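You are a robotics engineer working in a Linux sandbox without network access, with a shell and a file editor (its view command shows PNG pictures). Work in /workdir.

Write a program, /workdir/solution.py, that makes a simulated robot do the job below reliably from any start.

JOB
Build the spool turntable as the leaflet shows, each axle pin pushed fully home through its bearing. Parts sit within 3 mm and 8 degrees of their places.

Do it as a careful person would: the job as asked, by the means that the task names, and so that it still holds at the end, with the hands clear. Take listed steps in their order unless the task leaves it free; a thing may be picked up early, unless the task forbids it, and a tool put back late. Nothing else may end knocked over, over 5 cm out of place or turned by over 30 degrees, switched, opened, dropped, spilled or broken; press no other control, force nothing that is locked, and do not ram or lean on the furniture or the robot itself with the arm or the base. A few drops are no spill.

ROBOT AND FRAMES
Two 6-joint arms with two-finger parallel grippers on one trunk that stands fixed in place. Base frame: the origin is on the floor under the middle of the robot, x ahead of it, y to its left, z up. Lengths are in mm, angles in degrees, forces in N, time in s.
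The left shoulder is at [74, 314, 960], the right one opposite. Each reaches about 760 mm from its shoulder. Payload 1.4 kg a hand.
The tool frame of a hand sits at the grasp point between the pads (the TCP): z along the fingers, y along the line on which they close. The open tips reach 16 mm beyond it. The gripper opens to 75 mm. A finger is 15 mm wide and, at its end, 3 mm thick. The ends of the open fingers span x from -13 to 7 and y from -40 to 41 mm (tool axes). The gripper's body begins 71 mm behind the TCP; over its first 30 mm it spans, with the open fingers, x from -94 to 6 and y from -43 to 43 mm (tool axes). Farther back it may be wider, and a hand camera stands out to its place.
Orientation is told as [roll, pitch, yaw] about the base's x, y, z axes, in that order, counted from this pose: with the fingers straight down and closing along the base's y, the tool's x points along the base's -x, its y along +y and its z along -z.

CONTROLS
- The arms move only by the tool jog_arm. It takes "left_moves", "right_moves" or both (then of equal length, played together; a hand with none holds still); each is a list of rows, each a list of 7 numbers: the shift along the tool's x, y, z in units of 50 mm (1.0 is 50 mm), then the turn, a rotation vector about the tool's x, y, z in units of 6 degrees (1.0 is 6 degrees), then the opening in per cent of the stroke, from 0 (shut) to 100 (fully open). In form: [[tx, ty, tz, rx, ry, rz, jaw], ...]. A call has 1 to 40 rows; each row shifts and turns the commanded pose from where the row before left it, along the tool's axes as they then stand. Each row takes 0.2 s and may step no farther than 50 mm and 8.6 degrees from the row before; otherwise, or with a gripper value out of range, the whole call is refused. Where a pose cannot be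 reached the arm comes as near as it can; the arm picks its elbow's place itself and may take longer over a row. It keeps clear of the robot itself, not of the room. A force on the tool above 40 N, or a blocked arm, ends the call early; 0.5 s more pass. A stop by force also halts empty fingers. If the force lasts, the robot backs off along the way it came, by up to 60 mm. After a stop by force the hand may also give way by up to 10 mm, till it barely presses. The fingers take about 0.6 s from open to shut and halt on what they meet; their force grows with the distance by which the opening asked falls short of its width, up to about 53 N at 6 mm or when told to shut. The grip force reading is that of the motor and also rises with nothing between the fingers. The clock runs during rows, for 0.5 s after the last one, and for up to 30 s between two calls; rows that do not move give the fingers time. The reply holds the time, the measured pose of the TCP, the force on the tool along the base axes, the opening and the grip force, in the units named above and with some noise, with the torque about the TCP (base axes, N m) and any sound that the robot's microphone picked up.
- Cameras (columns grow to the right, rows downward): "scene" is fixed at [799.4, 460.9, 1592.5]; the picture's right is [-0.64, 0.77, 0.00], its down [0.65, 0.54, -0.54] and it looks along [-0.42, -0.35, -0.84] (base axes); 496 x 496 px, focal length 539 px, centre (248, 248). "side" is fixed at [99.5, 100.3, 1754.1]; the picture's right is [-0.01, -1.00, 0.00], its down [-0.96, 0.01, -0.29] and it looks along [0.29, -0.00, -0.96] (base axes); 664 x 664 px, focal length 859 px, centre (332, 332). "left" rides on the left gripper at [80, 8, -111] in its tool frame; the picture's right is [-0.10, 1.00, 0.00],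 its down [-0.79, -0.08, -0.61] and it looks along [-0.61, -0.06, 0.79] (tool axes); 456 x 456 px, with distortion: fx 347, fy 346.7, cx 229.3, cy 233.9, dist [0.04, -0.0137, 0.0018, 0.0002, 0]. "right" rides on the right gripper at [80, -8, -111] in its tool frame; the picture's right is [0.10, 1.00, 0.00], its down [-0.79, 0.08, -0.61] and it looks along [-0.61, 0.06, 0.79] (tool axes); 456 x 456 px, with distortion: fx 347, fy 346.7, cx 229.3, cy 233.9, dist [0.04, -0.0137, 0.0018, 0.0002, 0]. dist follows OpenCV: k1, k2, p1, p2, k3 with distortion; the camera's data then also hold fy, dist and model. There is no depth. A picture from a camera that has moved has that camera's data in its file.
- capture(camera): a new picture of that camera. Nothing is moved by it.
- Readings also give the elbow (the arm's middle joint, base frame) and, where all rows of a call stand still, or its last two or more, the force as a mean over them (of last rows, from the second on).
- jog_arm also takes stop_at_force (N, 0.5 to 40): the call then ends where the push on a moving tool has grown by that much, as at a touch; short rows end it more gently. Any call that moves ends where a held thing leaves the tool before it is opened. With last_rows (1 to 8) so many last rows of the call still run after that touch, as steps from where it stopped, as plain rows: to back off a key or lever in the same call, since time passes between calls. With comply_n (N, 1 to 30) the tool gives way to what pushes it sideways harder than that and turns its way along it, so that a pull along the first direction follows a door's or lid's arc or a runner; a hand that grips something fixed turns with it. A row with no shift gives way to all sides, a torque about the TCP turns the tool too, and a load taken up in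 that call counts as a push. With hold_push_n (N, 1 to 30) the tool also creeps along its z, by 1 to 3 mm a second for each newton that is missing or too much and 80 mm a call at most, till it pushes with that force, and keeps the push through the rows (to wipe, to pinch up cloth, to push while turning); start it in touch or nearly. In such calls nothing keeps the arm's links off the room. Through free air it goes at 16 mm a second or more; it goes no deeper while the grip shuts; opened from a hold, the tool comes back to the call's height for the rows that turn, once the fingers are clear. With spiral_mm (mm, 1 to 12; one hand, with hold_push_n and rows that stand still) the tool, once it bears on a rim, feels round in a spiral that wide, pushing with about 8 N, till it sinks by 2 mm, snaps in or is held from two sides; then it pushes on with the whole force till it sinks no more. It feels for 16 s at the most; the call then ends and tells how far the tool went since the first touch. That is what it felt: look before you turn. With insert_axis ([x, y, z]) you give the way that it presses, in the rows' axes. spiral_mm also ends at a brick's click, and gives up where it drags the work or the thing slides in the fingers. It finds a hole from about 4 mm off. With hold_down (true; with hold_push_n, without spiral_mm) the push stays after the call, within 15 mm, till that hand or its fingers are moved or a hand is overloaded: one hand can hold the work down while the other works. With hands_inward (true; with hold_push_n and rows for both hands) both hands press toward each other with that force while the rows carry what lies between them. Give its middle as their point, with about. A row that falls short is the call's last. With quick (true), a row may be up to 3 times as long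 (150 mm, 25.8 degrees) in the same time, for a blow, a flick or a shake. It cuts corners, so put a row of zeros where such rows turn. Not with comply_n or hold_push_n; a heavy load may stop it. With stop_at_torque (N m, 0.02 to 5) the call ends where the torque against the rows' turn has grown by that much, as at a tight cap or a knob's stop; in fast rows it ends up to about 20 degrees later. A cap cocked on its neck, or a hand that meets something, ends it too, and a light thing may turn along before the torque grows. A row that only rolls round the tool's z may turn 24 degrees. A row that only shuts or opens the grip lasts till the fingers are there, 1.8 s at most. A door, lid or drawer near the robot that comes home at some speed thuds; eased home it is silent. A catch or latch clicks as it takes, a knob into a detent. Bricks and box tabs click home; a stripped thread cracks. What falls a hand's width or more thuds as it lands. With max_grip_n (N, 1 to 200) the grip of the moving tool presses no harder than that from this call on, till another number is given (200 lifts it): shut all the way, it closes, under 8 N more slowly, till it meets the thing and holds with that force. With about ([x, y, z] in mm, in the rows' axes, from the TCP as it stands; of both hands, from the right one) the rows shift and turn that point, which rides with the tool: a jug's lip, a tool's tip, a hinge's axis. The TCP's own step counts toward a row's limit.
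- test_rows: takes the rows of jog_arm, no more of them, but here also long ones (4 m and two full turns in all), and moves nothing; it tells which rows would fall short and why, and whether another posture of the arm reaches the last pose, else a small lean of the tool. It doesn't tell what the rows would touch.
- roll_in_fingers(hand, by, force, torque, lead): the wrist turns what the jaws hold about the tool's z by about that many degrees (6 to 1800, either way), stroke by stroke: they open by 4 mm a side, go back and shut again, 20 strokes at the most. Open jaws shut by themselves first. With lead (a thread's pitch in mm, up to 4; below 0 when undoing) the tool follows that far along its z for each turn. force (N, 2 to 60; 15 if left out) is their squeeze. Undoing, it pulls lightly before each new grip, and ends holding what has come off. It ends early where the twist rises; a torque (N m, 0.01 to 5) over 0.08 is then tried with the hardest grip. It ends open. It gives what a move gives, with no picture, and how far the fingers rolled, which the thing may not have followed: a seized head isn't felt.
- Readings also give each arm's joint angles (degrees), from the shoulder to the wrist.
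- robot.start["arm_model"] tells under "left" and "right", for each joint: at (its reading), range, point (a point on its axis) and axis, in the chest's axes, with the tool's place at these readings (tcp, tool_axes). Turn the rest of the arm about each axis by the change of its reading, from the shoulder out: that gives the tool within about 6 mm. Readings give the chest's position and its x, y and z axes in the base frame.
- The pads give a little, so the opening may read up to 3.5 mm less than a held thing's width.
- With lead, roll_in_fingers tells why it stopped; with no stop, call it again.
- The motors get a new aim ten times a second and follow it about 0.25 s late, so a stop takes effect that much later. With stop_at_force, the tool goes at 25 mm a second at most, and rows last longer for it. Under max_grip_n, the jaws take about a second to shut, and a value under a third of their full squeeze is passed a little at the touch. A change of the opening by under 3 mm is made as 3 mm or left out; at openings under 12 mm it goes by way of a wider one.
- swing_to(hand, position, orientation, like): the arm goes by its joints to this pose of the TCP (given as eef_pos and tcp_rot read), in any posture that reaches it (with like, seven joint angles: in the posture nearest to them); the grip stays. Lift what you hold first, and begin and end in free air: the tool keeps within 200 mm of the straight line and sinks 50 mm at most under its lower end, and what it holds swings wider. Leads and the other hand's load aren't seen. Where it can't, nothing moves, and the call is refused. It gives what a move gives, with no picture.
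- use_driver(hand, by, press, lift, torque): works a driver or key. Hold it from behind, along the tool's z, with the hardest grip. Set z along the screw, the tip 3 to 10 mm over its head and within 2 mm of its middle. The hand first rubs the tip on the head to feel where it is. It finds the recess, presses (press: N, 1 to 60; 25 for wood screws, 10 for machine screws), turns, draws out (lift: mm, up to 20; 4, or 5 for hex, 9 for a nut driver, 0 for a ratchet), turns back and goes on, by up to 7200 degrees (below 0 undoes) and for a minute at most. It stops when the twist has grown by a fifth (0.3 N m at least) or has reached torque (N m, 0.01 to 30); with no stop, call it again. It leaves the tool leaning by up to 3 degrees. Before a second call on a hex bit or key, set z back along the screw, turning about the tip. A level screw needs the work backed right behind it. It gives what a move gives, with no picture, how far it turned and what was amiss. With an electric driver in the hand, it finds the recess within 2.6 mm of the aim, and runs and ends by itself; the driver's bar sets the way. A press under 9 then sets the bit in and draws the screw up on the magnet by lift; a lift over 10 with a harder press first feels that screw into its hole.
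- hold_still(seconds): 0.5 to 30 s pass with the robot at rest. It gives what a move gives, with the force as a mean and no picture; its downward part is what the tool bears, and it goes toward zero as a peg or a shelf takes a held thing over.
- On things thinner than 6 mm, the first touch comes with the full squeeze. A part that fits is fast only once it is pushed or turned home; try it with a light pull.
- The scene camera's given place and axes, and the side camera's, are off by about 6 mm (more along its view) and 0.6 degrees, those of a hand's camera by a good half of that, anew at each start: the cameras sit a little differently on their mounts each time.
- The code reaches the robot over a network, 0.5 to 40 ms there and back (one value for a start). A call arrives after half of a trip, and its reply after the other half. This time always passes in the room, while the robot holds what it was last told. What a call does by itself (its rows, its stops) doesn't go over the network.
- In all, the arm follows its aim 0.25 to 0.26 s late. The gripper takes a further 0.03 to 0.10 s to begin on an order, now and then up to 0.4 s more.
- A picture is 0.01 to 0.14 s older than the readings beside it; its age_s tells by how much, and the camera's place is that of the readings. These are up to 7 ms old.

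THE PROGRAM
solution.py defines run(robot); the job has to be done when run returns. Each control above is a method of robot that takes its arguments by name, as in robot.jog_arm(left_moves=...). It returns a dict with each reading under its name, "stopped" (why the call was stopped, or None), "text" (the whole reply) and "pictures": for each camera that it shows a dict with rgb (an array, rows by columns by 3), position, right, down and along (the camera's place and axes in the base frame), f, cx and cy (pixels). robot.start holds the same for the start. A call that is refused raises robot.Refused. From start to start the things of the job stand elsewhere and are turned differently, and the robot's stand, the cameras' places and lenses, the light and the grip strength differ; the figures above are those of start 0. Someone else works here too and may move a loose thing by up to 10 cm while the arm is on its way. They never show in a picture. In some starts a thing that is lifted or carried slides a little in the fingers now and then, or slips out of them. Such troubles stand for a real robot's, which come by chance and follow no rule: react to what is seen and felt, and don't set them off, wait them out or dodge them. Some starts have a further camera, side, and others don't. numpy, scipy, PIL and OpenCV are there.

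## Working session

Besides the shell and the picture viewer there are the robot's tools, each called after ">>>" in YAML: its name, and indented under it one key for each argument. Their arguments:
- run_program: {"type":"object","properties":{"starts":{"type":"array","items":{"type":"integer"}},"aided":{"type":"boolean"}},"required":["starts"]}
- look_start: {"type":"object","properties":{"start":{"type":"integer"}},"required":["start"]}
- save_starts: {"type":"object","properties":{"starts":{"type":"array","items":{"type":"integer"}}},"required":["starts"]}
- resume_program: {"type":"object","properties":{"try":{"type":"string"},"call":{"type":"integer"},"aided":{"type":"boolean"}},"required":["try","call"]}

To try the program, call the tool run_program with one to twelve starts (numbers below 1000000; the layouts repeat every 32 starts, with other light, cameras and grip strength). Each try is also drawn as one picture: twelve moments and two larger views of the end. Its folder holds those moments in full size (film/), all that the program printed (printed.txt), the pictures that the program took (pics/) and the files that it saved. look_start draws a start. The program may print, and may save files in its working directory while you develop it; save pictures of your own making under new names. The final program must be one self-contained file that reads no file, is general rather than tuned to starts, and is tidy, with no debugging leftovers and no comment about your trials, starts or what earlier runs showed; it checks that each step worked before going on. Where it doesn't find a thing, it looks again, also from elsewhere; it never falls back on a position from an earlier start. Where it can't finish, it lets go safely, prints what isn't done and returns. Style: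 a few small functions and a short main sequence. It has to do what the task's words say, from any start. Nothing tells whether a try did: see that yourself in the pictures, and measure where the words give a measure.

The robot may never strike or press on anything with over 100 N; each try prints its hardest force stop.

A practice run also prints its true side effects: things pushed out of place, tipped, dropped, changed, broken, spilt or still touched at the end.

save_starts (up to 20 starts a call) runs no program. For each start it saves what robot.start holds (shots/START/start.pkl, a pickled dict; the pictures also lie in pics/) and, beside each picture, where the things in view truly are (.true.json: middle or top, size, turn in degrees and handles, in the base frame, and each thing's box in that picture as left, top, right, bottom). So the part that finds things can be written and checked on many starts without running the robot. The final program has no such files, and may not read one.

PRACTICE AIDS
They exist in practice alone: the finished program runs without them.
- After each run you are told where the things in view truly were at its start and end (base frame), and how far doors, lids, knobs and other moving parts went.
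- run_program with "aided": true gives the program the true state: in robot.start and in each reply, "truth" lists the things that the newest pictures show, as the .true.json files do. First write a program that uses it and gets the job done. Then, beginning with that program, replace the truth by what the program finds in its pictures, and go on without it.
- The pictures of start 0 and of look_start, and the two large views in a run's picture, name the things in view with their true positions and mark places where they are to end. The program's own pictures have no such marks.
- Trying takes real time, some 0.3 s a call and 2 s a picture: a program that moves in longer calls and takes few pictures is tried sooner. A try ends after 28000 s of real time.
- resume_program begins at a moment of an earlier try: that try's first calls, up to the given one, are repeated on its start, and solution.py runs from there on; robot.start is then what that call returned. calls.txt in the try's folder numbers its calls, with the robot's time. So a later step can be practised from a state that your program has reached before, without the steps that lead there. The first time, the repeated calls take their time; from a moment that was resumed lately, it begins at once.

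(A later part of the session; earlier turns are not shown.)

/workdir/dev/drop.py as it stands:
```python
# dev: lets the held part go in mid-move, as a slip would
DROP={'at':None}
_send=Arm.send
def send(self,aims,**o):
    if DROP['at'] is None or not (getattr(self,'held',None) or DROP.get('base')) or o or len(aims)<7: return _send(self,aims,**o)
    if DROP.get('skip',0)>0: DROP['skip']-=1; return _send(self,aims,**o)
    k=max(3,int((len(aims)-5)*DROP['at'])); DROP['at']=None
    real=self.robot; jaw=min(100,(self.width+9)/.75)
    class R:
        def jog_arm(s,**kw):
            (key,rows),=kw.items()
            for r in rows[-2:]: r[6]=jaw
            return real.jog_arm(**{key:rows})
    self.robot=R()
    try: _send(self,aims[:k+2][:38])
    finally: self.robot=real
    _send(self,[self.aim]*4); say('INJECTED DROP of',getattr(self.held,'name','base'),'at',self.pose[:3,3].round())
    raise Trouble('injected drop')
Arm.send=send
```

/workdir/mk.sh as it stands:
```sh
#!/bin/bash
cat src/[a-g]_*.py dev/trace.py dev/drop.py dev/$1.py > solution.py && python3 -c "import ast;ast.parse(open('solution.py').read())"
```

```bash
cd /workdir && cat src/e_hands.py src/f_steps.py src/g_main.py
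```

```text
# ---------------------------------------------------------------- seeing hands

TIP = np.array([4, 0, 14.5])    # the end of the fingers, in the tool's axes
LIFT = 60                       # how far over its work a hand travels
LEANS = (15, 20, 25, 30, 35, 40, 44)
PARKS = {"left": ((270, 380, 960), 0, 5), "right": ((270, -380, 960), 0, 5)}
VANTAGES = {"left": [((320, 220, 1000), 0, 10), ((350, 40, 1000), -20, 15), ((440, 180, 980), 0, 18),
                     ((250, 200, 1000), -10, 0), ((400, 330, 990), 0, 12), ((430, -40, 980), -20, 30)],
            "right": [((340, -190, 1000), 8, 10), ((390, -60, 990), 15, 18), ((270, -150, 1000), 10, 0),
                      ((420, -300, 990), 0, 14), ((300, -40, 1000), 25, 8)]}


def pinch(ahead, up, lean, heading=0):
    """The tool pose that has the ends of the fingers so far ahead of the origin and above it."""
    return at(yaw=heading) @ hand((ahead, 0, up), 0, lean) @ at(*-TIP)


class Hand(Arm):
    """An arm with its camera. Its readings are off by some degrees, so it keeps its own map of the parts."""

    def __init__(self, robot, side):
        super().__init__(robot, side)
        self.mount = self.held = self.taken = self.origin = self.edge = None
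        self.depot = None          # where the platter stood before this hand brought it over the base
        self.known, self.missing = {}, {*HOLDERS, PLATTER}
        self.focus = np.eye(4)     # the pose in the tool that is steered: the held part, or the thing to be gripped
        self.bridge = np.eye(4)    # from the other hand's map to this one's

    def look(self):
        picture = self.robot.capture(camera=self.side)["pictures"][self.side]
        if self.mount is None:
            self.mount = camera_mount(picture, self.as_read(self.pose), self.width)
        view = View(picture, self.pose @ self.mount)
        view.free[365:] = 0
        view.hide(finger_shape(round(self.width)).hulls, self.pose)
        if self.held:
            self.check_held(view)
        return view

    def check_held(self, view):
        """Follows the held part as it sits, or slides, between the fingers."""
        if self.width < 3:
            raise Trouble(f"the {self.held.name} has slipped out")
        spread = (1, 0.01, 1, 0.01, 3, 0.01)
        pose, quality = view.fit(self.held, self.pose @ self.taken, spread)
        if self.pose[2, 3] > TABLE + 75:
            down = -self.pose[2, :3] * (1, 0, 1)
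            slides = [at(*down * drop) @ self.taken @ pitched(turn)
                      for drop, turn in product(range(-6, 10, 3), (-14, 0, 14))]
            slid, merit = best_of(view.fit(self.held, self.pose @ slide, spread) for slide in slides)
            if merit > max(0.5, quality + 0.17):
                pose, self.taken = slid, inv(self.pose) @ slid
        self.focus = inv(self.pose) @ pose
        view.hide(self.held.hulls, pose)

    def level(self, view, pose):
        """Sets the map upright by a part that stands on the table, and gives that part's pose anew."""
        if pose[2, 2] < 0.982:    # the part itself leans
            return pose
        turn = twist([0, 0, 0, *np.degrees(np.cross(pose[:3, 2], (0, 0, 1)))])
        righting = at(*self.pose[:3, 3]) @ turn @ at(*-self.pose[:3, 3])
        self.tilt, view.pose = turn[:3, :3] @ self.tilt, righting @ view.pose
        return righting @ pose

    def locate(self, shape):
        """Finds in a new picture a part that is about where it was last seen."""
        view = self.look()
        pose, quality = (follow if shape in SMALL else track)(view, shape, self.known[shape])
        if shape is STAND and all(seat.filled for seat in STOCK):    # from afar its two ends look alike
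            turned, merit = track(view, shape, pose @ at(yaw=180))
            if merit > max(0.5, quality + 0.07):
                self.known[shape] = turned
                self.missing.add(shape)
                raise Trouble(f"the {shape.name} stands the other way round")
        if quality < (0.3 if shape in SMALL else 0.5):
            self.missing.add(shape)
            raise Trouble(f"the {shape.name} is not where it was")
        standing = shape in HOLDERS or (shape is PLATTER and pose[2, 3] < TABLE + 18 and pose[2, 2] > 0.99)
        self.known[shape] = self.level(view, pose) if standing else pose
        return view

    def survey(self, *shapes):
        """Looks over the table, from one place after another, till none of these large parts is missing."""
        for vantage in VANTAGES[self.side] * 2:
            wanted = [shape for shape in shapes if shape in self.missing]
            if not wanted:
                return
            self.travel(hand(*vantage))
            view = self.look()
            for shape in wanted:
                pose = discover(view, shape)
                if pose is not None:
                    self.note(shape, self.level(view, pose))
                    if shape is BOARD:
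                        self.edge = table_edge(view, shape, self.known[shape])
        raise Trouble(f"the {wanted[0].name} is not to be seen")

    def note(self, shape, pose):
        """Enters a part in the map; the base keeps the order of its forks, and the stand that of its ends."""
        step = {BASE: 120, STAND: 180}.get(shape)
        if step and shape in self.known:
            pose = pose @ at(yaw=step * round(direction((inv(pose) @ self.known[shape])[:3, 0]) / step))
        self.known[shape] = pose
        self.missing.discard(shape)

    def link(self, other):
        """Ties the two maps together at the base, which both hands have just seen."""
        turn = direction((inv(self.known[BASE]) @ other.known[BASE])[:3, 0])
        self.bridge = self.known[BASE] @ at(yaw=120 * round(turn / 120)) @ inv(other.known[BASE])
        other.bridge = inv(self.bridge)

    def adopt(self, other, shape):
        self.known[shape] = self.bridge @ other.known[shape]

    def rise(self):
        height = min(LIFT, TABLE + 100 - self.pose[2, 3])
        if height > 25:
            self.move(raised(self.pose, height), pace=15)

    def travel(self, goal):
        """Goes over the parts to a goal; a wide turn of the wrist is taken by way of its middle."""
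        self.rise()
        turns = [wrap(direction(end[:3, 1]) - 90 - self.facing(end[:3, 3])) for end in (self.pose, goal)]
        middle = (self.pose + goal)[:3, 3] / 2
        between = [hand(middle, self.facing(middle), 15)] if np.ptp(turns) > 165 else []
        self.move(*between, goal, pace=25 if self.held else 40)

    def park(self):
        self.travel(hand(*PARKS[self.side]))

    def choose(self, options, tools):
        """The first of the options whose tool poses the arm reaches best, also from above."""
        best = 0, None
        for option in options:
            ease = self.ease(*(raised(tool, height) for tool in tools(option) for height in (LIFT, 0)))
            best = max(best, (ease, option), key=lambda pair: pair[0])
            if ease == 1:
                break
        if not best[0]:
            raise Trouble(f"the {self.side} hand cannot reach its work")
        return best[1]

    def space(self, spot):
        """How far a spot is from the large parts and their loads."""
        return min(loaded(shape).distance(apply(inv(self.known[shape]), [spot])) for shape in (*HOLDERS, PLATTER))

    def room(self, tool, width):
        """How far the hand, in this pose and with this opening, stays from the large parts and their loads."""
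        body, gaps = hand_shape(round(width)), []
        for shape in (*HOLDERS, PLATTER):
            pose, load = inv(tool) @ self.known[shape], loaded(shape)
            gaps += [body.distance(apply(pose, load.points)), load.distance(apply(inv(pose), body.points))]
        return min(gaps)

    def goal(self, shape, site):
        """The tool pose that puts the focus at a site of a part."""
        return self.known[shape] @ site @ inv(self.focus)

    def miss(self, shape, site):
        """Where the focus stands in the axes of that site."""
        return untwist(inv(self.known[shape] @ site) @ self.pose @ self.focus)

    def come_over(self, shape, site):
        """Travels to above a site of a part, and looks at the part from there."""
        for _ in range(3):
            goal = self.goal(shape, site)
            self.travel(raised(goal, LIFT))
            view = self.locate(shape)
            if norm((self.goal(shape, site) - goal)[:3, 3]) < 30:
                return view
        raise Trouble(f"the {shape.name} does not stay in its place")

    def steer(self, shape, site, tolerance, above=8):
        """Moves till the picture shows the focus at the site, within a tolerance in the site's axes."""
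        self.move(raised(self.goal(shape, site), above), pace=12)
        self.locate(shape)
        first, stalls = self.known[shape], 0
        for patience in (1, 1, 1, 1, 1.3, 1.3, 1.6, 1.6, 2, 2):
            miss = self.miss(shape, site)
            if (abs(miss) < patience * np.array(tolerance)).all():
                return
            if norm(miss[:3]) > 25 or norm((self.known[shape] - first)[:3, 3]) > 8 or stalls > 2:
                break
            if norm(miss[:3]) > 4:
                self.move(self.goal(shape, site), pace=4)
            stalls += not self.nudge(self.goal(shape, site), self.focus, 0.75 * np.array(tolerance))
            self.locate(shape)
        raise Trouble(f"the {self.side} hand did not get into line with the {shape.name}")

    def approach(self, shape, site, grips, opening, tolerance):
        """Brings the open fingers to a site, in the first of the grips that suits the arm."""
        self.focus = inv(self.choose(grips, lambda grip: [self.known[shape] @ site @ grip]))
        self.grip(opening)
        self.come_over(shape, site)
        self.steer(shape, site, tolerance)

    def check_grip(self, least, most):
        """Opens the fingers again unless what they have met is of this width."""
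        if not least < self.width < most:
            self.grip(min(75, most + 15))
            raise Trouble(f"the {self.side} hand missed its grip")

    def hold(self, part, pose):
        """Notes that the part, seen at this pose, now sits squarely between the fingers."""
        seen = inv(self.pose) @ pose
        across = seen[:3, abs(seen[1, :3]).argmax()]
        square = twist([0, 0, 0, *np.degrees(np.cross(across, (0, np.sign(across[1]), 0)))])
        self.held, self.origin = part, self.pose
        self.focus = self.taken = frame((square @ seen)[:3, :3], seen[:3, 3] * (1, 0, 1))

    def put_down(self, tool):
        """Carries the held part to the table, on which it rests with the tool in this pose."""
        self.travel(raised(tool, LIFT))
        self.move(raised(tool, 10), pace=10)
        self.move(raised(tool, -2), pace=3, touching=True)

    def let_go(self, opening):
        self.grip(opening)
        self.held = None

    def collect(self):
        """Feels whether the held part is still there, and rises from the work."""
        if self.held and self.grip(0) < 3:
            self.held = None
        self.rise()

    def retire(self):
        """Sets down what the hand still holds where it came from, and gets out of the way."""
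        with suppress(Trouble):
            self.collect()
            if self.held:
                self.travel(raised(self.origin, LIFT))
                self.move(raised(self.origin, 3), pace=8, touching=True)
        with suppress(Trouble):
            if self.held:
                self.let_go(self.width + 20)
            self.park()


# ---------------------------------------------------------------- the base

def facing_site(arm, shape, site=np.eye(4)):
    """A site of a large part, turned so that its x points away from the arm's shoulder."""
    pose = arm.known[shape] @ site
    return site @ at(yaw=arm.facing(pose[:3, 3]) - direction(pose[:3, 0]))


def find_parts(left, right):
    """Looks for the large parts whose places are not known."""
    unlinked = BASE not in right.known
    if PLATTER in right.missing:
        left.park()
        right.survey(PLATTER, *[BASE] * unlinked)
    if left.missing & {*HOLDERS}:
        right.park()
        left.survey(*HOLDERS)
    if unlinked:
        right.link(left)


def work_spot(left, right):
    """A place for the base, near its own, that suits both arms and is clear of the table's edge and the other parts."""
    base = left.known[BASE][:3, 3]
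    left.adopt(right, PLATTER)
    others = np.vstack([apply(left.known[shape], shape.points) for shape in (STAND, BOARD, PLATTER)])
    front = max(left.edge + 110, TRUNK_FRONT + 195)

    def cost(spot):
        room = norm(others[:, :2] - spot[:2], axis=1).min()
        far_left, far_right = left.distance(spot), right.distance(apply(right.bridge, spot))
        return (0.2 * norm(spot - base) + 10 * max(0, 105 - room) + 5 * max(0, front - spot[0])
                + max(0, far_left - 470) + max(0, far_right - 520) + max(0, 400 - far_left))

    return min((base + (x, y, 0) for x, y in product(range(-160, 161, 10), repeat=2)), key=cost)


def shift_base(arm, shift, turn):
    """Lifts the base a little by its post, and sets it down shifted and turned."""
    site = facing_site(arm, BASE) @ at(yaw=-turn / 2)
    grips = [pinch(lean / 4 - 6.5, 31, lean, aside) for lean in LEANS[:5] for aside in (0, -15, 15)]
    ends = arm.known[BASE] @ site, at(*shift) @ arm.known[BASE] @ at(yaw=turn) @ site
    arm.approach(BASE, site, [arm.choose(grips, lambda grip: [end @ grip for end in ends])], 34, (2, 2, 2, 2, 2, 5))
    arm.grip(0, 25)
    arm.check_grip(4, 20)
    start, in_hand = arm.known[BASE], inv(arm.pose) @ arm.known[BASE]
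    way = [at(*np.multiply(shift, share)) @ start @ at(0, 0, height, turn * share) @ inv(in_hand)
           for share, height in ((0, 14), (0.33, 14), (0.67, 14), (1, 14), (1, 1))]
    try:
        arm.move(*way, pace=14)
    finally:
        arm.known[BASE] = arm.pose @ in_hand
        arm.grip(34)
    arm.rise()
    arm.locate(BASE)


def fork_turn(left, seat):
    """The turn of the base that makes the fork with this seat face the left shoulder."""
    base = left.known[BASE]
    return wrap(left.facing(base[:3, 3]) + 180 - direction(base[:3, :3] @ seat.pose[:3, 3]))


def next_seat(left, seats):
    return min((seat for seat in seats if not seat.filled), key=lambda seat: abs(fork_turn(left, seat)))


def set_base(left, right, seat=None):
    """Sets the base where both hands can work on it, with one of its forks, or this seat's, toward the left arm."""
    for _ in range(3):
        base, spot = left.known[BASE][:3, 3], work_spot(left, right)
        turn = fork_turn(left, seat or PIN_SEATS[0]) + left.facing(spot) - left.facing(base)
        turn = wrap(turn, 360 if seat else 120)
        if norm(spot - base) < 25 and abs(turn) < 15:
            return
        arm, other = sorted((left, right), key=lambda arm: max(arm.distance(base), 500) + 70 * bool(arm.held))
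        if arm.held:
< truncated lines 317-414 >
... Trouble(f"the {part.name} has dropped into a seat of the {holder.name}")


def stray_grip(left, part, shape):
    """A grip for which a fallen part leaves room, its width, and whether the part can be fitted from it."""
    pose = left.known[shape]
    upright = inv(pose) @ at(*pose[:3, 3], direction(pose[:3, 1]) - 90)
    headings = {BEARING: range(0, 360, 20), WHEEL: (90, -90, 0, 180), PIN: (0, 180)}[shape]
    proper = proper_grips(left, part) if shape is part and pose[2, 2] > 0.9 else []
    if part is BEARING:
        proper = [at(0, 0, 5, heading) @ grip for grip in proper for heading in headings]
    makeshift = [upright @ pinch(lean / 15 - 2, 0.8, lean, heading) for lean in (44, 30, 15, 0) for heading in headings]
    for margin, (index, grip) in product((2, 0, -4), enumerate(proper + makeshift)):
        tool, width = pose @ grip, np.ptp(apply(inv(grip), shape.hulls[0])[:, 1])
        if left.ease(tool, raised(tool, LIFT)) > 0.8 and left.room(raised(tool, 4), width + 10) > margin:
            return grip, width, index < len(proper)
    raise Trouble(f"the {part.name} that fell cannot be reached")


def recover(left, part):
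    """Picks up a part that has fallen. One that lies the wrong way round is first laid down anew."""
    start = np.r_[left.pose[:2, 3], TABLE]
    left.grip(75)
    recount(left, part)
    shape = find_stray(left, part, start)
    grip, width, proper = stray_grip(left, part, shape)
    left.approach(shape, at(), [grip], width + 10, (1.5, 1.5, 1.2, 3, 3, 4))
    left.grip(0)
    left.check_grip(width - 4, width + 1.5)
    left.hold(shape, left.known[shape])
    left.rise()
    if not proper:
        lay_down(left, part)
        raise Trouble(f"the {part.name} lay the wrong way round")


# ---------------------------------------------------------------- the small parts

WIDTHS = {WHEEL: 7, PIN: 14, BEARING: 22}
GRIPS = {WHEEL: [pinch(-4, 2, lean, heading) for lean in LEANS for heading in (0, 180)],
         PIN: [pinch(np.clip(lean / 4.5 - 8.7, -9, -2), -0.5, lean) for lean in (30, 35, 39, *range(25, -20, -5))],
         BEARING: [pinch(lean / 15 - 3, -4.5, lean) for lean in LEANS]}


def proper_grips(left, part):
    """The grips from which a part can be fitted. The flat bearing must keep its lean as far as the post."""
    post = left.known[BASE] @ facing_site(left, BASE, POST.pose)
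    return [grip for grip in GRIPS[part] if part is not BEARING or left.ease(post @ grip) > 0.85]


def fetch(left, part):
    """Takes a part of this kind: one that is missing from all seats, or else the next from its holder."""
    stock = [seat for seat in STOCK if seat.part is part]
    if sum(seat.filled for seat in SEATS if seat.part is part) < len(stock):
        return recover(left, part)
    seat = next(seat for seat in stock if seat.filled)
    site, width = facing_site(left, STAND, seat.pose) if part is BEARING else seat.pose, WIDTHS[part]
    try:
        left.approach(seat.holder, site, proper_grips(left, part), width + 18, (1.5, 1.5, 1.5, 1.5, 2.5, 2))
    except Trouble:
        seat.filled = seat.holder in left.missing    # if the holder is in its place, the part may not be
        raise
    seat.filled = left.grip(0) > 3
    left.check_grip(width - 4, width + 1.5)
    left.hold(part, left.known[seat.holder] @ site)
    seat.filled = False
    left.rise()


def check_seat(left, seat):
    """Looks whether the part is in its seat, and gives its shift and turn from there."""
    seat.filled = True
    miss = seen_in(left.locate(BASE), seat, left.known[BASE])
    seat.filled = miss is not None
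    if not seat.filled:
        raise Trouble(f"the {seat.part.name} is not in its seat")
    return miss


def fit_wheel(left, right):
    """Lowers an upright bearing into a fork till the fingers are just over its walls, and lets it go."""
    set_base(left, right)
    if not left.held:
        fetch(left, WHEEL)
    seat = next_seat(left, WHEEL_SEATS)
    sites = [seat.pose @ hand((0, 0, 0), heading, lean) @ frame(left.focus[:3, :3], 0)
             for lean in LEANS for heading in (0, 180)]
    site = left.choose(sites, lambda site: [left.goal(BASE, site)])
    left.come_over(BASE, raised(site, 22))
    release = raised(site, 10.5 - apply(site @ inv(left.focus), TIP)[2] + site[2, 3])
    for above in (6, 10, 14):
        left.steer(BASE, raised(site, 22), (1.7, 0.6, 2.2, 1.5, 3, 1.5), above)
        left.move(left.goal(BASE, release), pace=2.5, touching=True)
        left.locate(BASE)
        if norm(left.miss(BASE, release)[:3]) < 4:
            break
    else:
        raise Trouble("the upright bearing did not go into its fork")
    left.let_go(22)
    left.rise()
    check_seat(left, seat)


def fit_wheels(left, right):
    while not all(seat.filled for seat in WHEEL_SEATS):
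        fit_wheel(left, right)


def squeeze_pin(left, seat, gap):
    """Presses a pin home, with one finger on its head and the other behind the fork."""
    left.grip(49 + gap)
    left.steer(BASE, seat.pose @ at(10.5 - gap / 2), (2, 1.5, 1.2, 2, 2, 2))
    for force in (6, 200, 6):    # a sudden squeeze or release would jolt the base
        left.grip(0, force)
    left.grip(50, 6)
    left.rise()


def square_pin(left, seat):
    """Sets a pin's head square, by closing the fingers gently on its sides."""
    grips = [pinch(lean / 4 - back, -4, lean, heading) for lean in LEANS for heading, back in ((0, 10.7), (180, 4))]
    for rolls in ((0,), (18, -18, 0)):    # a head that is met corner to corner does not turn
        rolled = [twist([0, 0, 0, roll, 0, 0]) @ grip for roll in rolls for grip in grips]
        left.approach(BASE, seat.pose, rolled, 26, (1.5, 0.7, 1.5, 1.5, 3, 2))
        width = left.grip(0, 6)
        left.grip(26, 6)
        left.rise()
        if width < 17:
            return


def mend_pin(left, seat, gap, roll):
    """Looks at a pin from the side and mends it if it stands out or is turned by more than this; tells if it did."""
    grips = [pinch(-4, -2, lean, heading) for lean in LEANS for heading in (90, -90)]
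    left.focus = inv(left.choose(grips, lambda grip: [left.known[BASE] @ seat.pose @ grip]))
    left.come_over(BASE, seat.pose @ at(10.5))
    miss = check_seat(left, seat)
    if -miss[0] > gap:
        squeeze_pin(left, seat, -miss[0])
    elif abs(miss[3]) > roll:
        square_pin(left, seat)
    else:
        return False
    return True


def fit_pin(left, right):
    """Slides a pin through a fork and its bearing."""
    seat = next_seat(left, PIN_SEATS)
    set_base(left, right, seat)
    if not left.held:
        fetch(left, PIN)
    if left.focus[2, 0] < 0.38:    # held so steeply that the fingers would hide the fork
        lay_down(left, PIN)
        recover(left, PIN)
    left.come_over(BASE, seat.pose @ at(-30))
    left.move(left.goal(BASE, seat.pose @ at(-30, 0, 8)), pace=12)
    left.locate(BASE)
    left.steer(BASE, seat.pose @ at(-24), (1.5, 0.9, 0.8, 3, 1.5, 1.5), above=0)
    outside = left.pose @ left.focus @ at(-4) @ inv(left.focus)
    try:
        for depth in (-12, 1, 2):
            left.move(left.goal(BASE, seat.pose @ at(depth)), pace=2.5, touching=True)
            left.locate(BASE)
            if left.miss(BASE, seat.pose)[0] > -3:
                break
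        if left.miss(BASE, seat.pose)[0] < -5:
            raise Trouble("the pin did not go in")
    except Trouble:
        left.move(outside, pace=4, touching=True)
        raise
    left.let_go(26)
    seat.filled = True
    left.rise()


def settle_pins(left, right, limits=((1.5, 8),)):
    """Goes round the forks till a whole round finds every pin home and square."""
    for gap, roll in (*limits, (1.5, 8), (1.5, 8), (1.5, 90), (1.5, 90)):
        if not POST.filled:    # with its bearing on, the post cannot be gripped
            set_base(left, right)
        if not any([mend_pin(left, seat, gap, roll) for seat in PIN_SEATS]):
            return
    raise Trouble("a pin does not go home")


def fit_pins(left, right):
    while not all(seat.filled for seat in PIN_SEATS):
        fit_pin(left, right)
    settle_pins(left, right, [(0.6, 5), (0.9, 5), (1.2, 6), (1.3, 6), (1.5, 7)])


def recheck_pins(left, right):
    """Looks whether work at the centre post has jolted a pin, and mends it."""
    if not attempt(settle_pins, left, right, tries=3):
        print("Not done: making sure that the pins are still home")


def line_of_sight(watcher):
    """The direction from a hand's camera to the centre post; along it, places are seen least well."""
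    ray = (watcher.known[BASE] @ POST.pose - watcher.pose @ watcher.mount)[:3, 3]
    return ray / norm(ray)


def seated(watcher, error):
    sight = line_of_sight(watcher)
    return norm(np.cross(error[:3], sight)) < 2.2 and abs(error[:3] @ sight) < 6 and norm(error[3:]) < 4


def lower(arm, watcher, miss, rim):
    """Lowers the held part over something whose top is `rim` above its seat, mending its aim by `miss`."""
    def toward(error, height):
        here, error = arm.pose @ arm.focus, error - (*aside, height, 0, 0, 0)
        return frame(twist(-error)[:3, :3] @ here[:3, :3], here[:3, 3] - error[:3]) @ inv(arm.focus)

    tolerance = np.array([0.7, 0.7, 1.5, 1.2, 1.2, 20])
    outward = at(yaw=arm.facing(arm.pose[:3, 3]))[:2, 0]    # the soft arm yields this way as it presses down
    for short, doubt in ((0.7, 0), (1.7, 0), (1, -1.3), (1, 1.3), (1, -2.6), (1, 2.6)):
        aside = doubt * line_of_sight(watcher)[:2] - short * outward
        for height, pace in ((28, 10), (12, 6), (3, 3)):
            arm.move(toward(miss(), rim + height), pace=pace)
        error = miss()
        for _ in range(3):
            if (abs(error - (*aside, rim + 3, 0, 0, 0)) < 1.4 * tolerance).all():
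                break
            arm.nudge(toward(error, rim + 3), arm.focus, tolerance)
            error = miss()
        for _ in range(3):
            arm.move(toward(error, max(-2, min(error[2], rim) - 5)), pace=2, touching=True)
            error = miss()
            if seated(watcher, error):
                return
            if error[:2] @ outward > 2.3:
                break
    raise Trouble(f"the {arm.held.name} does not go down into its seat")


def offset(part, seat):
    """The shift and the tilt of a round part from its seat."""
    return np.r_[(part - seat)[:3, 3], np.degrees(np.cross(seat[:3, 2], part[:3, 2]))]


def fit_bearing(left, right):
    """Slips the flat bearing over the centre post, unless it is there."""
    def miss():
        left.locate(BASE)
        return offset(left.pose @ left.focus, left.known[BASE] @ POST.pose)

    if POST.filled:
        return
    set_base(left, right)
    if not left.held:
        fetch(left, BEARING)
    heading = direction(inv(left.focus)[:3, 1]) - 90
    sites = [facing_site(left, BASE, POST.pose) @ at(yaw=aside - heading) for aside in (0, -20, 20)]
    left.come_over(BASE, left.choose(sites, lambda site: [left.goal(BASE, site)]))
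    lower(left, left, miss, 9)
    left.let_go(36)
    left.rise()
    check_seat(left, POST)
    recheck_pins(left, right)


# ---------------------------------------------------------------- the platter

def take_platter(left, right):
    left.park()
    site = facing_site(right, PLATTER)
    seat = right.known[BASE] @ facing_site(right, BASE, at(z=28))
    ends = right.known[PLATTER] @ site, seat if right.depot is None else right.depot
    grips = [pinch(lean / 10 - 5.5, 14, lean) for lean in LEANS]
    grip = right.choose(grips, lambda grip: [end @ grip for end in ends])
    right.approach(PLATTER, site, [grip], 75, (2, 2, 2, 1.5, 1.5, 8))
    right.grip(0)
    right.check_grip(44, 52)
    right.hold(PLATTER, right.known[PLATTER] @ site)
    right.rise()


def put_back(left, right):
    """After a mishap over the base: returns the platter to the table, and looks after what it may have jolted."""
    if not right.held:
        take_platter(left, right)
    right.put_down(right.depot @ inv(right.focus))
    right.let_go(75)
    right.known[PLATTER], right.depot = right.depot, None
    right.park()
    recheck_pins(left, right)
    check_seat(left, POST)


def watch_base(left):
    """Sets the left camera where it sees the base under the platter."""
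    site = left.known[BASE] @ facing_site(left, BASE)
    tools = [site @ at(yaw=aside) @ hand((-125, 0, 95), 0, lean) for lean in (40, 35) for aside in (0, -15, -30, -45)]
    left.grip(0, 10)
    left.travel(left.choose(tools, lambda tool: [tool]))
    left.locate(BASE)


def fit_platter(left, right):
    """The right hand sets the platter over the flat bearing, while the left one watches from the side."""
    def miss():
        if right.held:
            left.known[PLATTER] = at(*(right.pose @ right.focus - right.known[PLATTER])[:3, 3]) @ left.known[PLATTER]
            right.known[PLATTER] = right.pose @ right.focus
        view = left.locate(PLATTER)
        view.hide(PLATTER.hulls, left.known[PLATTER])
        shaded = (left.known[PLATTER] - left.known[BASE])[2, 3] < 55
        spread = (2, 2, 0.01, 0.01, 0.01, 1) if shaded else (6, 6, 5, 1.5, 1.5, 2)
        left.known[BASE] = view.fit(loaded(BASE), left.known[BASE], spread, WIDE)[0]
        return offset(left.known[PLATTER], left.known[BASE] @ at(z=28))

    if right.depot is not None:
        put_back(left, right)
    fit_bearing(left, right)
    right.adopt(left, BASE)
    if not right.held:
        take_platter(left, right)
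    watch_base(left)
    right.adopt(left, BASE)
    right.depot = right.origin @ right.focus
    right.travel(raised(right.goal(BASE, facing_site(right, BASE, at(z=28))), 45))
    right.known[PLATTER] = right.pose @ right.focus
    left.adopt(right, PLATTER)
    lower(right, left, miss, 7)
    right.let_go(75)
    right.rise()
    if not seated(left, miss()):
        raise Trouble("the platter does not sit on its bearing")


# ---------------------------------------------------------------- the job

STEPS = {"the upright bearings": fit_wheels, "the axle pins": fit_pins,
         "the flat bearing": fit_bearing, "the platter": fit_platter}


def attempt(step, left, right, tries=14):
    """Does a step, and takes it up again with a fresh look where it goes wrong."""
    troubles = []
    while len(troubles) < tries:
        try:
            left.collect()
            right.collect()
            find_parts(left, right)
            if left.held and troubles and troubles.count(troubles[-1]) % 3 == 0:    # a new grip may help
                lay_down(left, left.held)
            step(left, right)
            return True
        except (Trouble, left.robot.Refused) as trouble:
            troubles.append(str(trouble))
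            print(f"Trying again: {trouble}.")
    return False


def run(robot):
    left, right = Hand(robot, "left"), Hand(robot, "right")
    for done, step in enumerate(STEPS.values()):
        if not attempt(step, left, right):
            print("Not done:", ", ".join(list(STEPS)[done:]))
            break
    left.retire()
    right.retire()
```

```bash
cd /workdir && cp -r src src_v12 && ./mk.sh m12 && cat dev/m12.py && wc -l solution.py
```

```text
# full pipeline; the platter is dropped over the base (in the carry or while it is lowered), in some starts twice
_run=run
hook(globals(),'attempt',None,lambda step,l,r,**k: (checkpoint(l,r),say('==',step.__name__,round(l.reply['clock']))))
hook(globals(),'put_back',lambda *a: say('= put back done'),lambda *a: say('= put_back'))
COUNT={}
def _wb(r,l):
    k=COUNT['p']=COUNT.get('p',-1)+1
    if k==0: DROP['at']=RNG.uniform(.6,1); DROP['skip']=int(RNG.choice([0,1,1,2]))
hook(globals(),'watch_base',_wb)
# the first squaring in each recheck is told that it met the corners, so that the rolled grip is exercised
_grip=Arm.grip
def grip(self,width,force=200):
    r=_grip(self,width,force)
    f=sys._getframe(1)
    if f.f_code.co_name=='square_pin' and width==0 and len(f.f_locals['rolls'])==1 and COUNT.get('sq',0)<3:
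        COUNT['sq']=COUNT.get('sq',0)+1; say('INJECTED CORNERS'); return 18.8
    return r
Arm.grip=grip
# the stand is entered end for end at its first discovery
_note=Hand.note
def note(self,shape,pose):
    if shape is STAND and shape not in self.known and round(self.robot.start['truth'][0]['centre'][0])!=448:
        pose=pose@at(yaw=180); say('INJECTED FLIP')
    _note(self,shape,pose)
Hand.note=note
def run(robot):
    global RNG
    robot=Spy(robot); RNG=np.random.default_rng(int(abs(robot.start['left_wrist_force'][0]*10+robot.start['left_eef_pos'][0]*10)))
    try:
        _run(robot)
        robot.capture(camera='scene'); say('END',LOG[-2][1]['clock'])
    except Exception:
        import traceback; say('CRASH',traceback.format_exc()); raise
    finally: save()
1589 solution.py
```

>>> run_program:
  starts: [4182,4130]
  aided: true

```text
start 4182: the program ran to its end; ended at 1509 s after 748 calls; force stops 0; side effects: tt platter on the floor; picture: runs/046_start4182/film.png
truly, at the start (base frame, mm): teal turntable base middle [493.0, -44.0, 748.0], turned -33.0 degrees; skate bearing middle [617.0, 287.0, 750.0], turned -141.0 degrees; yellow axle pin middle [474.0, 185.0, 745.0], turned -94.0 degrees; skate bearing middle [621.0, 241.0, 750.0], turned -141.0 degrees; yellow axle pin middle [471.0, 140.0, 745.0], turned -94.0 degrees; skate bearing middle [625.0, 195.0, 750.0], turned -142.0 degrees; yellow axle pin middle [468.0, 94.0, 745.0], turned -94.0 degrees; skate bearing middle [629.0, 151.0, 751.0], turned -85.0 degrees; orange spool platter middle [528.0, -281.0, 746.0], turned -23.0 degrees; pin board middle [470.0, 140.0, 736.0], turned -94.0 degrees; knurled collar middle [450.0, 700.0, 736.0], turned -90.0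 degrees; red scrap tray middle [560.0, 520.0, 741.0], turned -90.0 degrees
truly, at the end (base frame, mm): teal turntable base middle [461.0, -40.0, 748.0], turned 47.0 degrees; skate bearing middle [505.0, -27.0, 746.0], turned -73.0 degrees; yellow axle pin middle [512.0, -24.0, 747.0], turned 108.0 degrees; skate bearing middle [428.0, -9.0, 747.0], turned -133.0 degrees; yellow axle pin middle [423.0, -3.0, 746.0], turned -136.0 degrees; skate bearing middle [451.0, -85.0, 747.0], turned 163.0 degrees; yellow axle pin middle [450.0, -92.0, 747.0], turned -12.0 degrees; skate bearing middle [462.0, -40.0, 761.0], turned -110.0 degrees; orange spool platter middle [358.0, -48.0, 16.0], turned -136.0 degrees; pin board middle [470.0, 140.0, 736.0], turned -94.0 degrees; red scrap tray middle [560.0, 520.0, 741.0], turned -90.0 degrees

start 4130: the program ran to its end; ended at 1256 s after 591 calls; force stops 0; side effects: tt pin0 on the floor; tt pin2 is still touched; picture: runs/046_start4130/film.png
truly, at the start (base frame, mm): teal turntable base middle [448.0, 42.0, 748.0], turned 71.0 degrees; skate bearing middle [532.0, 321.0, 750.0], turned -150.0 degrees; yellow axle pin middle [390.0, 284.0, 745.0], turned -57.0 degrees; skate bearing middle [528.0, 275.0, 750.0], turned -150.0 degrees; yellow axle pin middle [415.0, 246.0, 745.0], turned -57.0 degrees; skate bearing middle [525.0, 229.0, 750.0], turned -151.0 degrees; yellow axle pin middle [440.0, 208.0, 745.0], turned -57.0 degrees; skate bearing middle [522.0, 185.0, 751.0], turned -94.0 degrees; orange spool platter middle [486.0, -182.0, 746.0], turned 137.0 degrees; pin board middle [414.0, 246.0, 736.0], turned -57.0 degrees; bearing stand middle [527.0, 253.0, 741.0], turned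 -94.0 degrees; turntable leaflet middle [729.0, 285.0, 863.0], turned -90.0 degrees; red scrap tray middle [510.0, 620.0, 741.0], turned -90.0 degrees
truly, at the end (base frame, mm): teal turntable base middle [207.0, 372.0, 915.0], turned -72.0 degrees; skate bearing middle [176.0, 407.0, 910.0], turned 39.0 degrees; yellow axle pin middle [215.0, -69.0, 7.0], turned 160.0 degrees; skate bearing middle [200.0, 332.0, 893.0], turned 6.0 degrees; yellow axle pin middle [170.0, 413.0, 909.0], turned -126.0 degrees; skate bearing middle [246.0, 381.0, 937.0], turned 51.0 degrees; yellow axle pin middle [263.0, 381.0, 942.0], turned 90.0 degrees; skate bearing middle [522.0, 185.0, 751.0], turned -94.0 degrees; orange spool platter middle [486.0, -182.0, 746.0], turned 137.0 degrees; pin board middle [414.0, 246.0, 736.0], turned -57.0 degrees; bearing stand middle [526.0, 254.0, 741.0], turned -94.0 degrees; red scrap tray middle [510.0, 620.0, 741.0], turned -90.0 degrees
```

```bash
cd /workdir && cat dev/show.sh; wc -l runs/046_start4130/printed.txt runs/046_start4182/printed.txt; grep -nE "==|Trying|INJECT|Not done|= put|DROP|END" runs/046_start4130/printed.txt | head -60; echo; grep -nE "==|Trying|INJECT|Not done|= put|DROP|END" runs/046_start4182/printed.txt | head -60
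```

```text
#!/bin/bash
# run from to [filter-out]
awk -v a=$2 -v b=$3 '{n=substr($1,2)+0; if(n>=a&&n<=b)print}' runs/$1/trace.txt | grep -v "${4:-XXXX}" | sed 's/  */ /g; s/\[ /[/g; s/ \]/]/g; s/\. / /g' | cut -c1-150
0 runs/046_start4130/printed.txt
0 runs/046_start4182/printed.txt
0 total
```

View /workdir/runs/046_start4130/film.png

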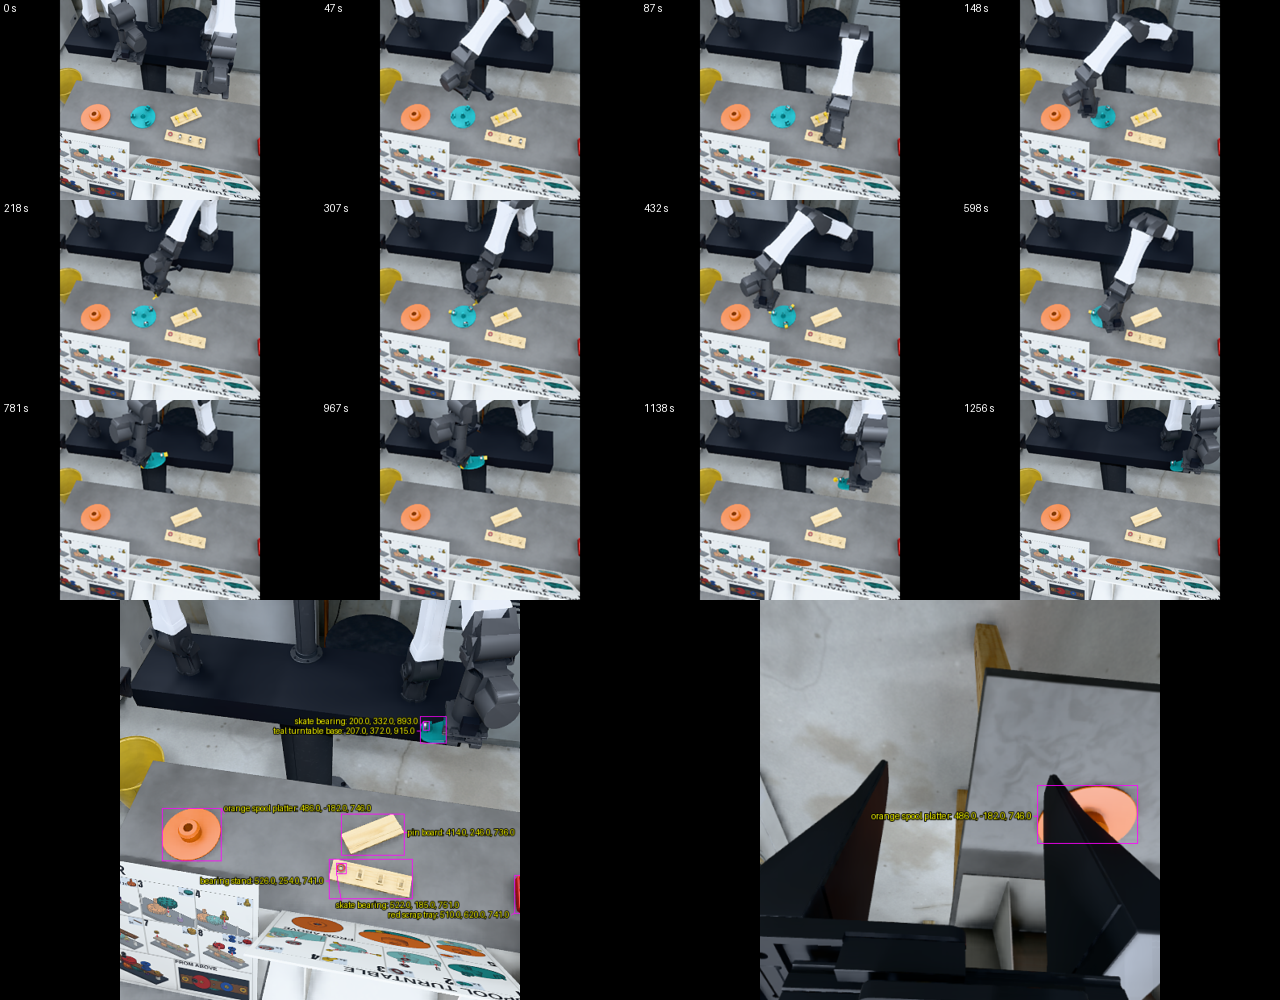

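```bash
cd /workdir && ls runs/046_start4130 | head -20; grep -nE "==|Trying|INJECT|Not done|= put|DROP|END" runs/046_start4130/trace.txt | cut -c1-140| head -40; echo; grep -nE "==|Trying|INJECT|Not done|= put|DROP|END" runs/046_start4182/trace.txt | cut -c1-140 | head -50
```

```text
calls.txt
film
film.png
fits.pkl
log.pkl
ov
pics
printed.txt
solution.py
state_0.pkl
state_78.pkl
trace.txt
2:[0] == fit_wheels 0
96:[78] == fit_pins 159
284:[269] INJECTED CORNERS
295:[285] PRINT Trying again: stopped in row 3 (left hand): the held thing left the tool; the commanded pose is now the measured one.
297:[288] PRINT Trying again: the base is not where it was.
310:[313] PRINT Trying again: the base is not to be seen.
323:[338] PRINT Trying again: the base is not to be seen.
336:[363] PRINT Trying again: the base is not to be seen.
349:[388] PRINT Trying again: the base is not to be seen.
362:[413] PRINT Trying again: the base is not to be seen.
375:[438] PRINT Trying again: the base is not to be seen.
388:[463] PRINT Trying again: the base is not to be seen.
401:[488] PRINT Trying again: the base is not to be seen.
414:[513] PRINT Trying again: the base is not to be seen.
427:[538] PRINT Trying again: the base is not to be seen.
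440:[563] PRINT Trying again: the base is not to be seen.
453:[588] PRINT Trying again: the base is not to be seen.
454:[588] PRINT Not done: the axle pins, the flat bearing, the platter
455:[591] END 1255.8

2:[0] == fit_wheels 0
7:[6] INJECTED FLIP
25:[25] PRINT Trying again: the bearing stand stands the other way round.
111:[94] == fit_pins 209
294:[261] INJECTED CORNERS
317:[288] INJECTED CORNERS
340:[315] INJECTED CORNERS
439:[428] == fit_bearing 936
490:[462] == settle_pins 1008
501:[471] == fit_platter 1029
517:[488] INJECTED DROP of platter at [460. -41. 828.]
519:[488] PRINT Trying again: injected drop.
521:[489] = put_back
526:[493] PRINT Trying again: the platter is not where it was.
537:[514] PRINT Trying again: the platter is not to be seen.
548:[535] PRINT Trying again: the platter is not to be seen.
559:[556] PRINT Trying again: the platter is not to be seen.
570:[577] PRINT Trying again: the platter is not to be seen.
581:[598] PRINT Trying again: the platter is not to be seen.
592:[619] PRINT Trying again: the platter is not to be seen.
603:[640] PRINT Trying again: the platter is not to be seen.
614:[661] PRINT Trying again: the platter is not to be seen.
625:[682] PRINT Trying again: the platter is not to be seen.
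636:[703] PRINT Trying again: the platter is not to be seen.
647:[724] PRINT Trying again: the platter is not to be seen.
658:[745] PRINT Trying again: the platter is not to be seen.
659:[745] PRINT Not done: the platter
660:[748] END 1508.8
```

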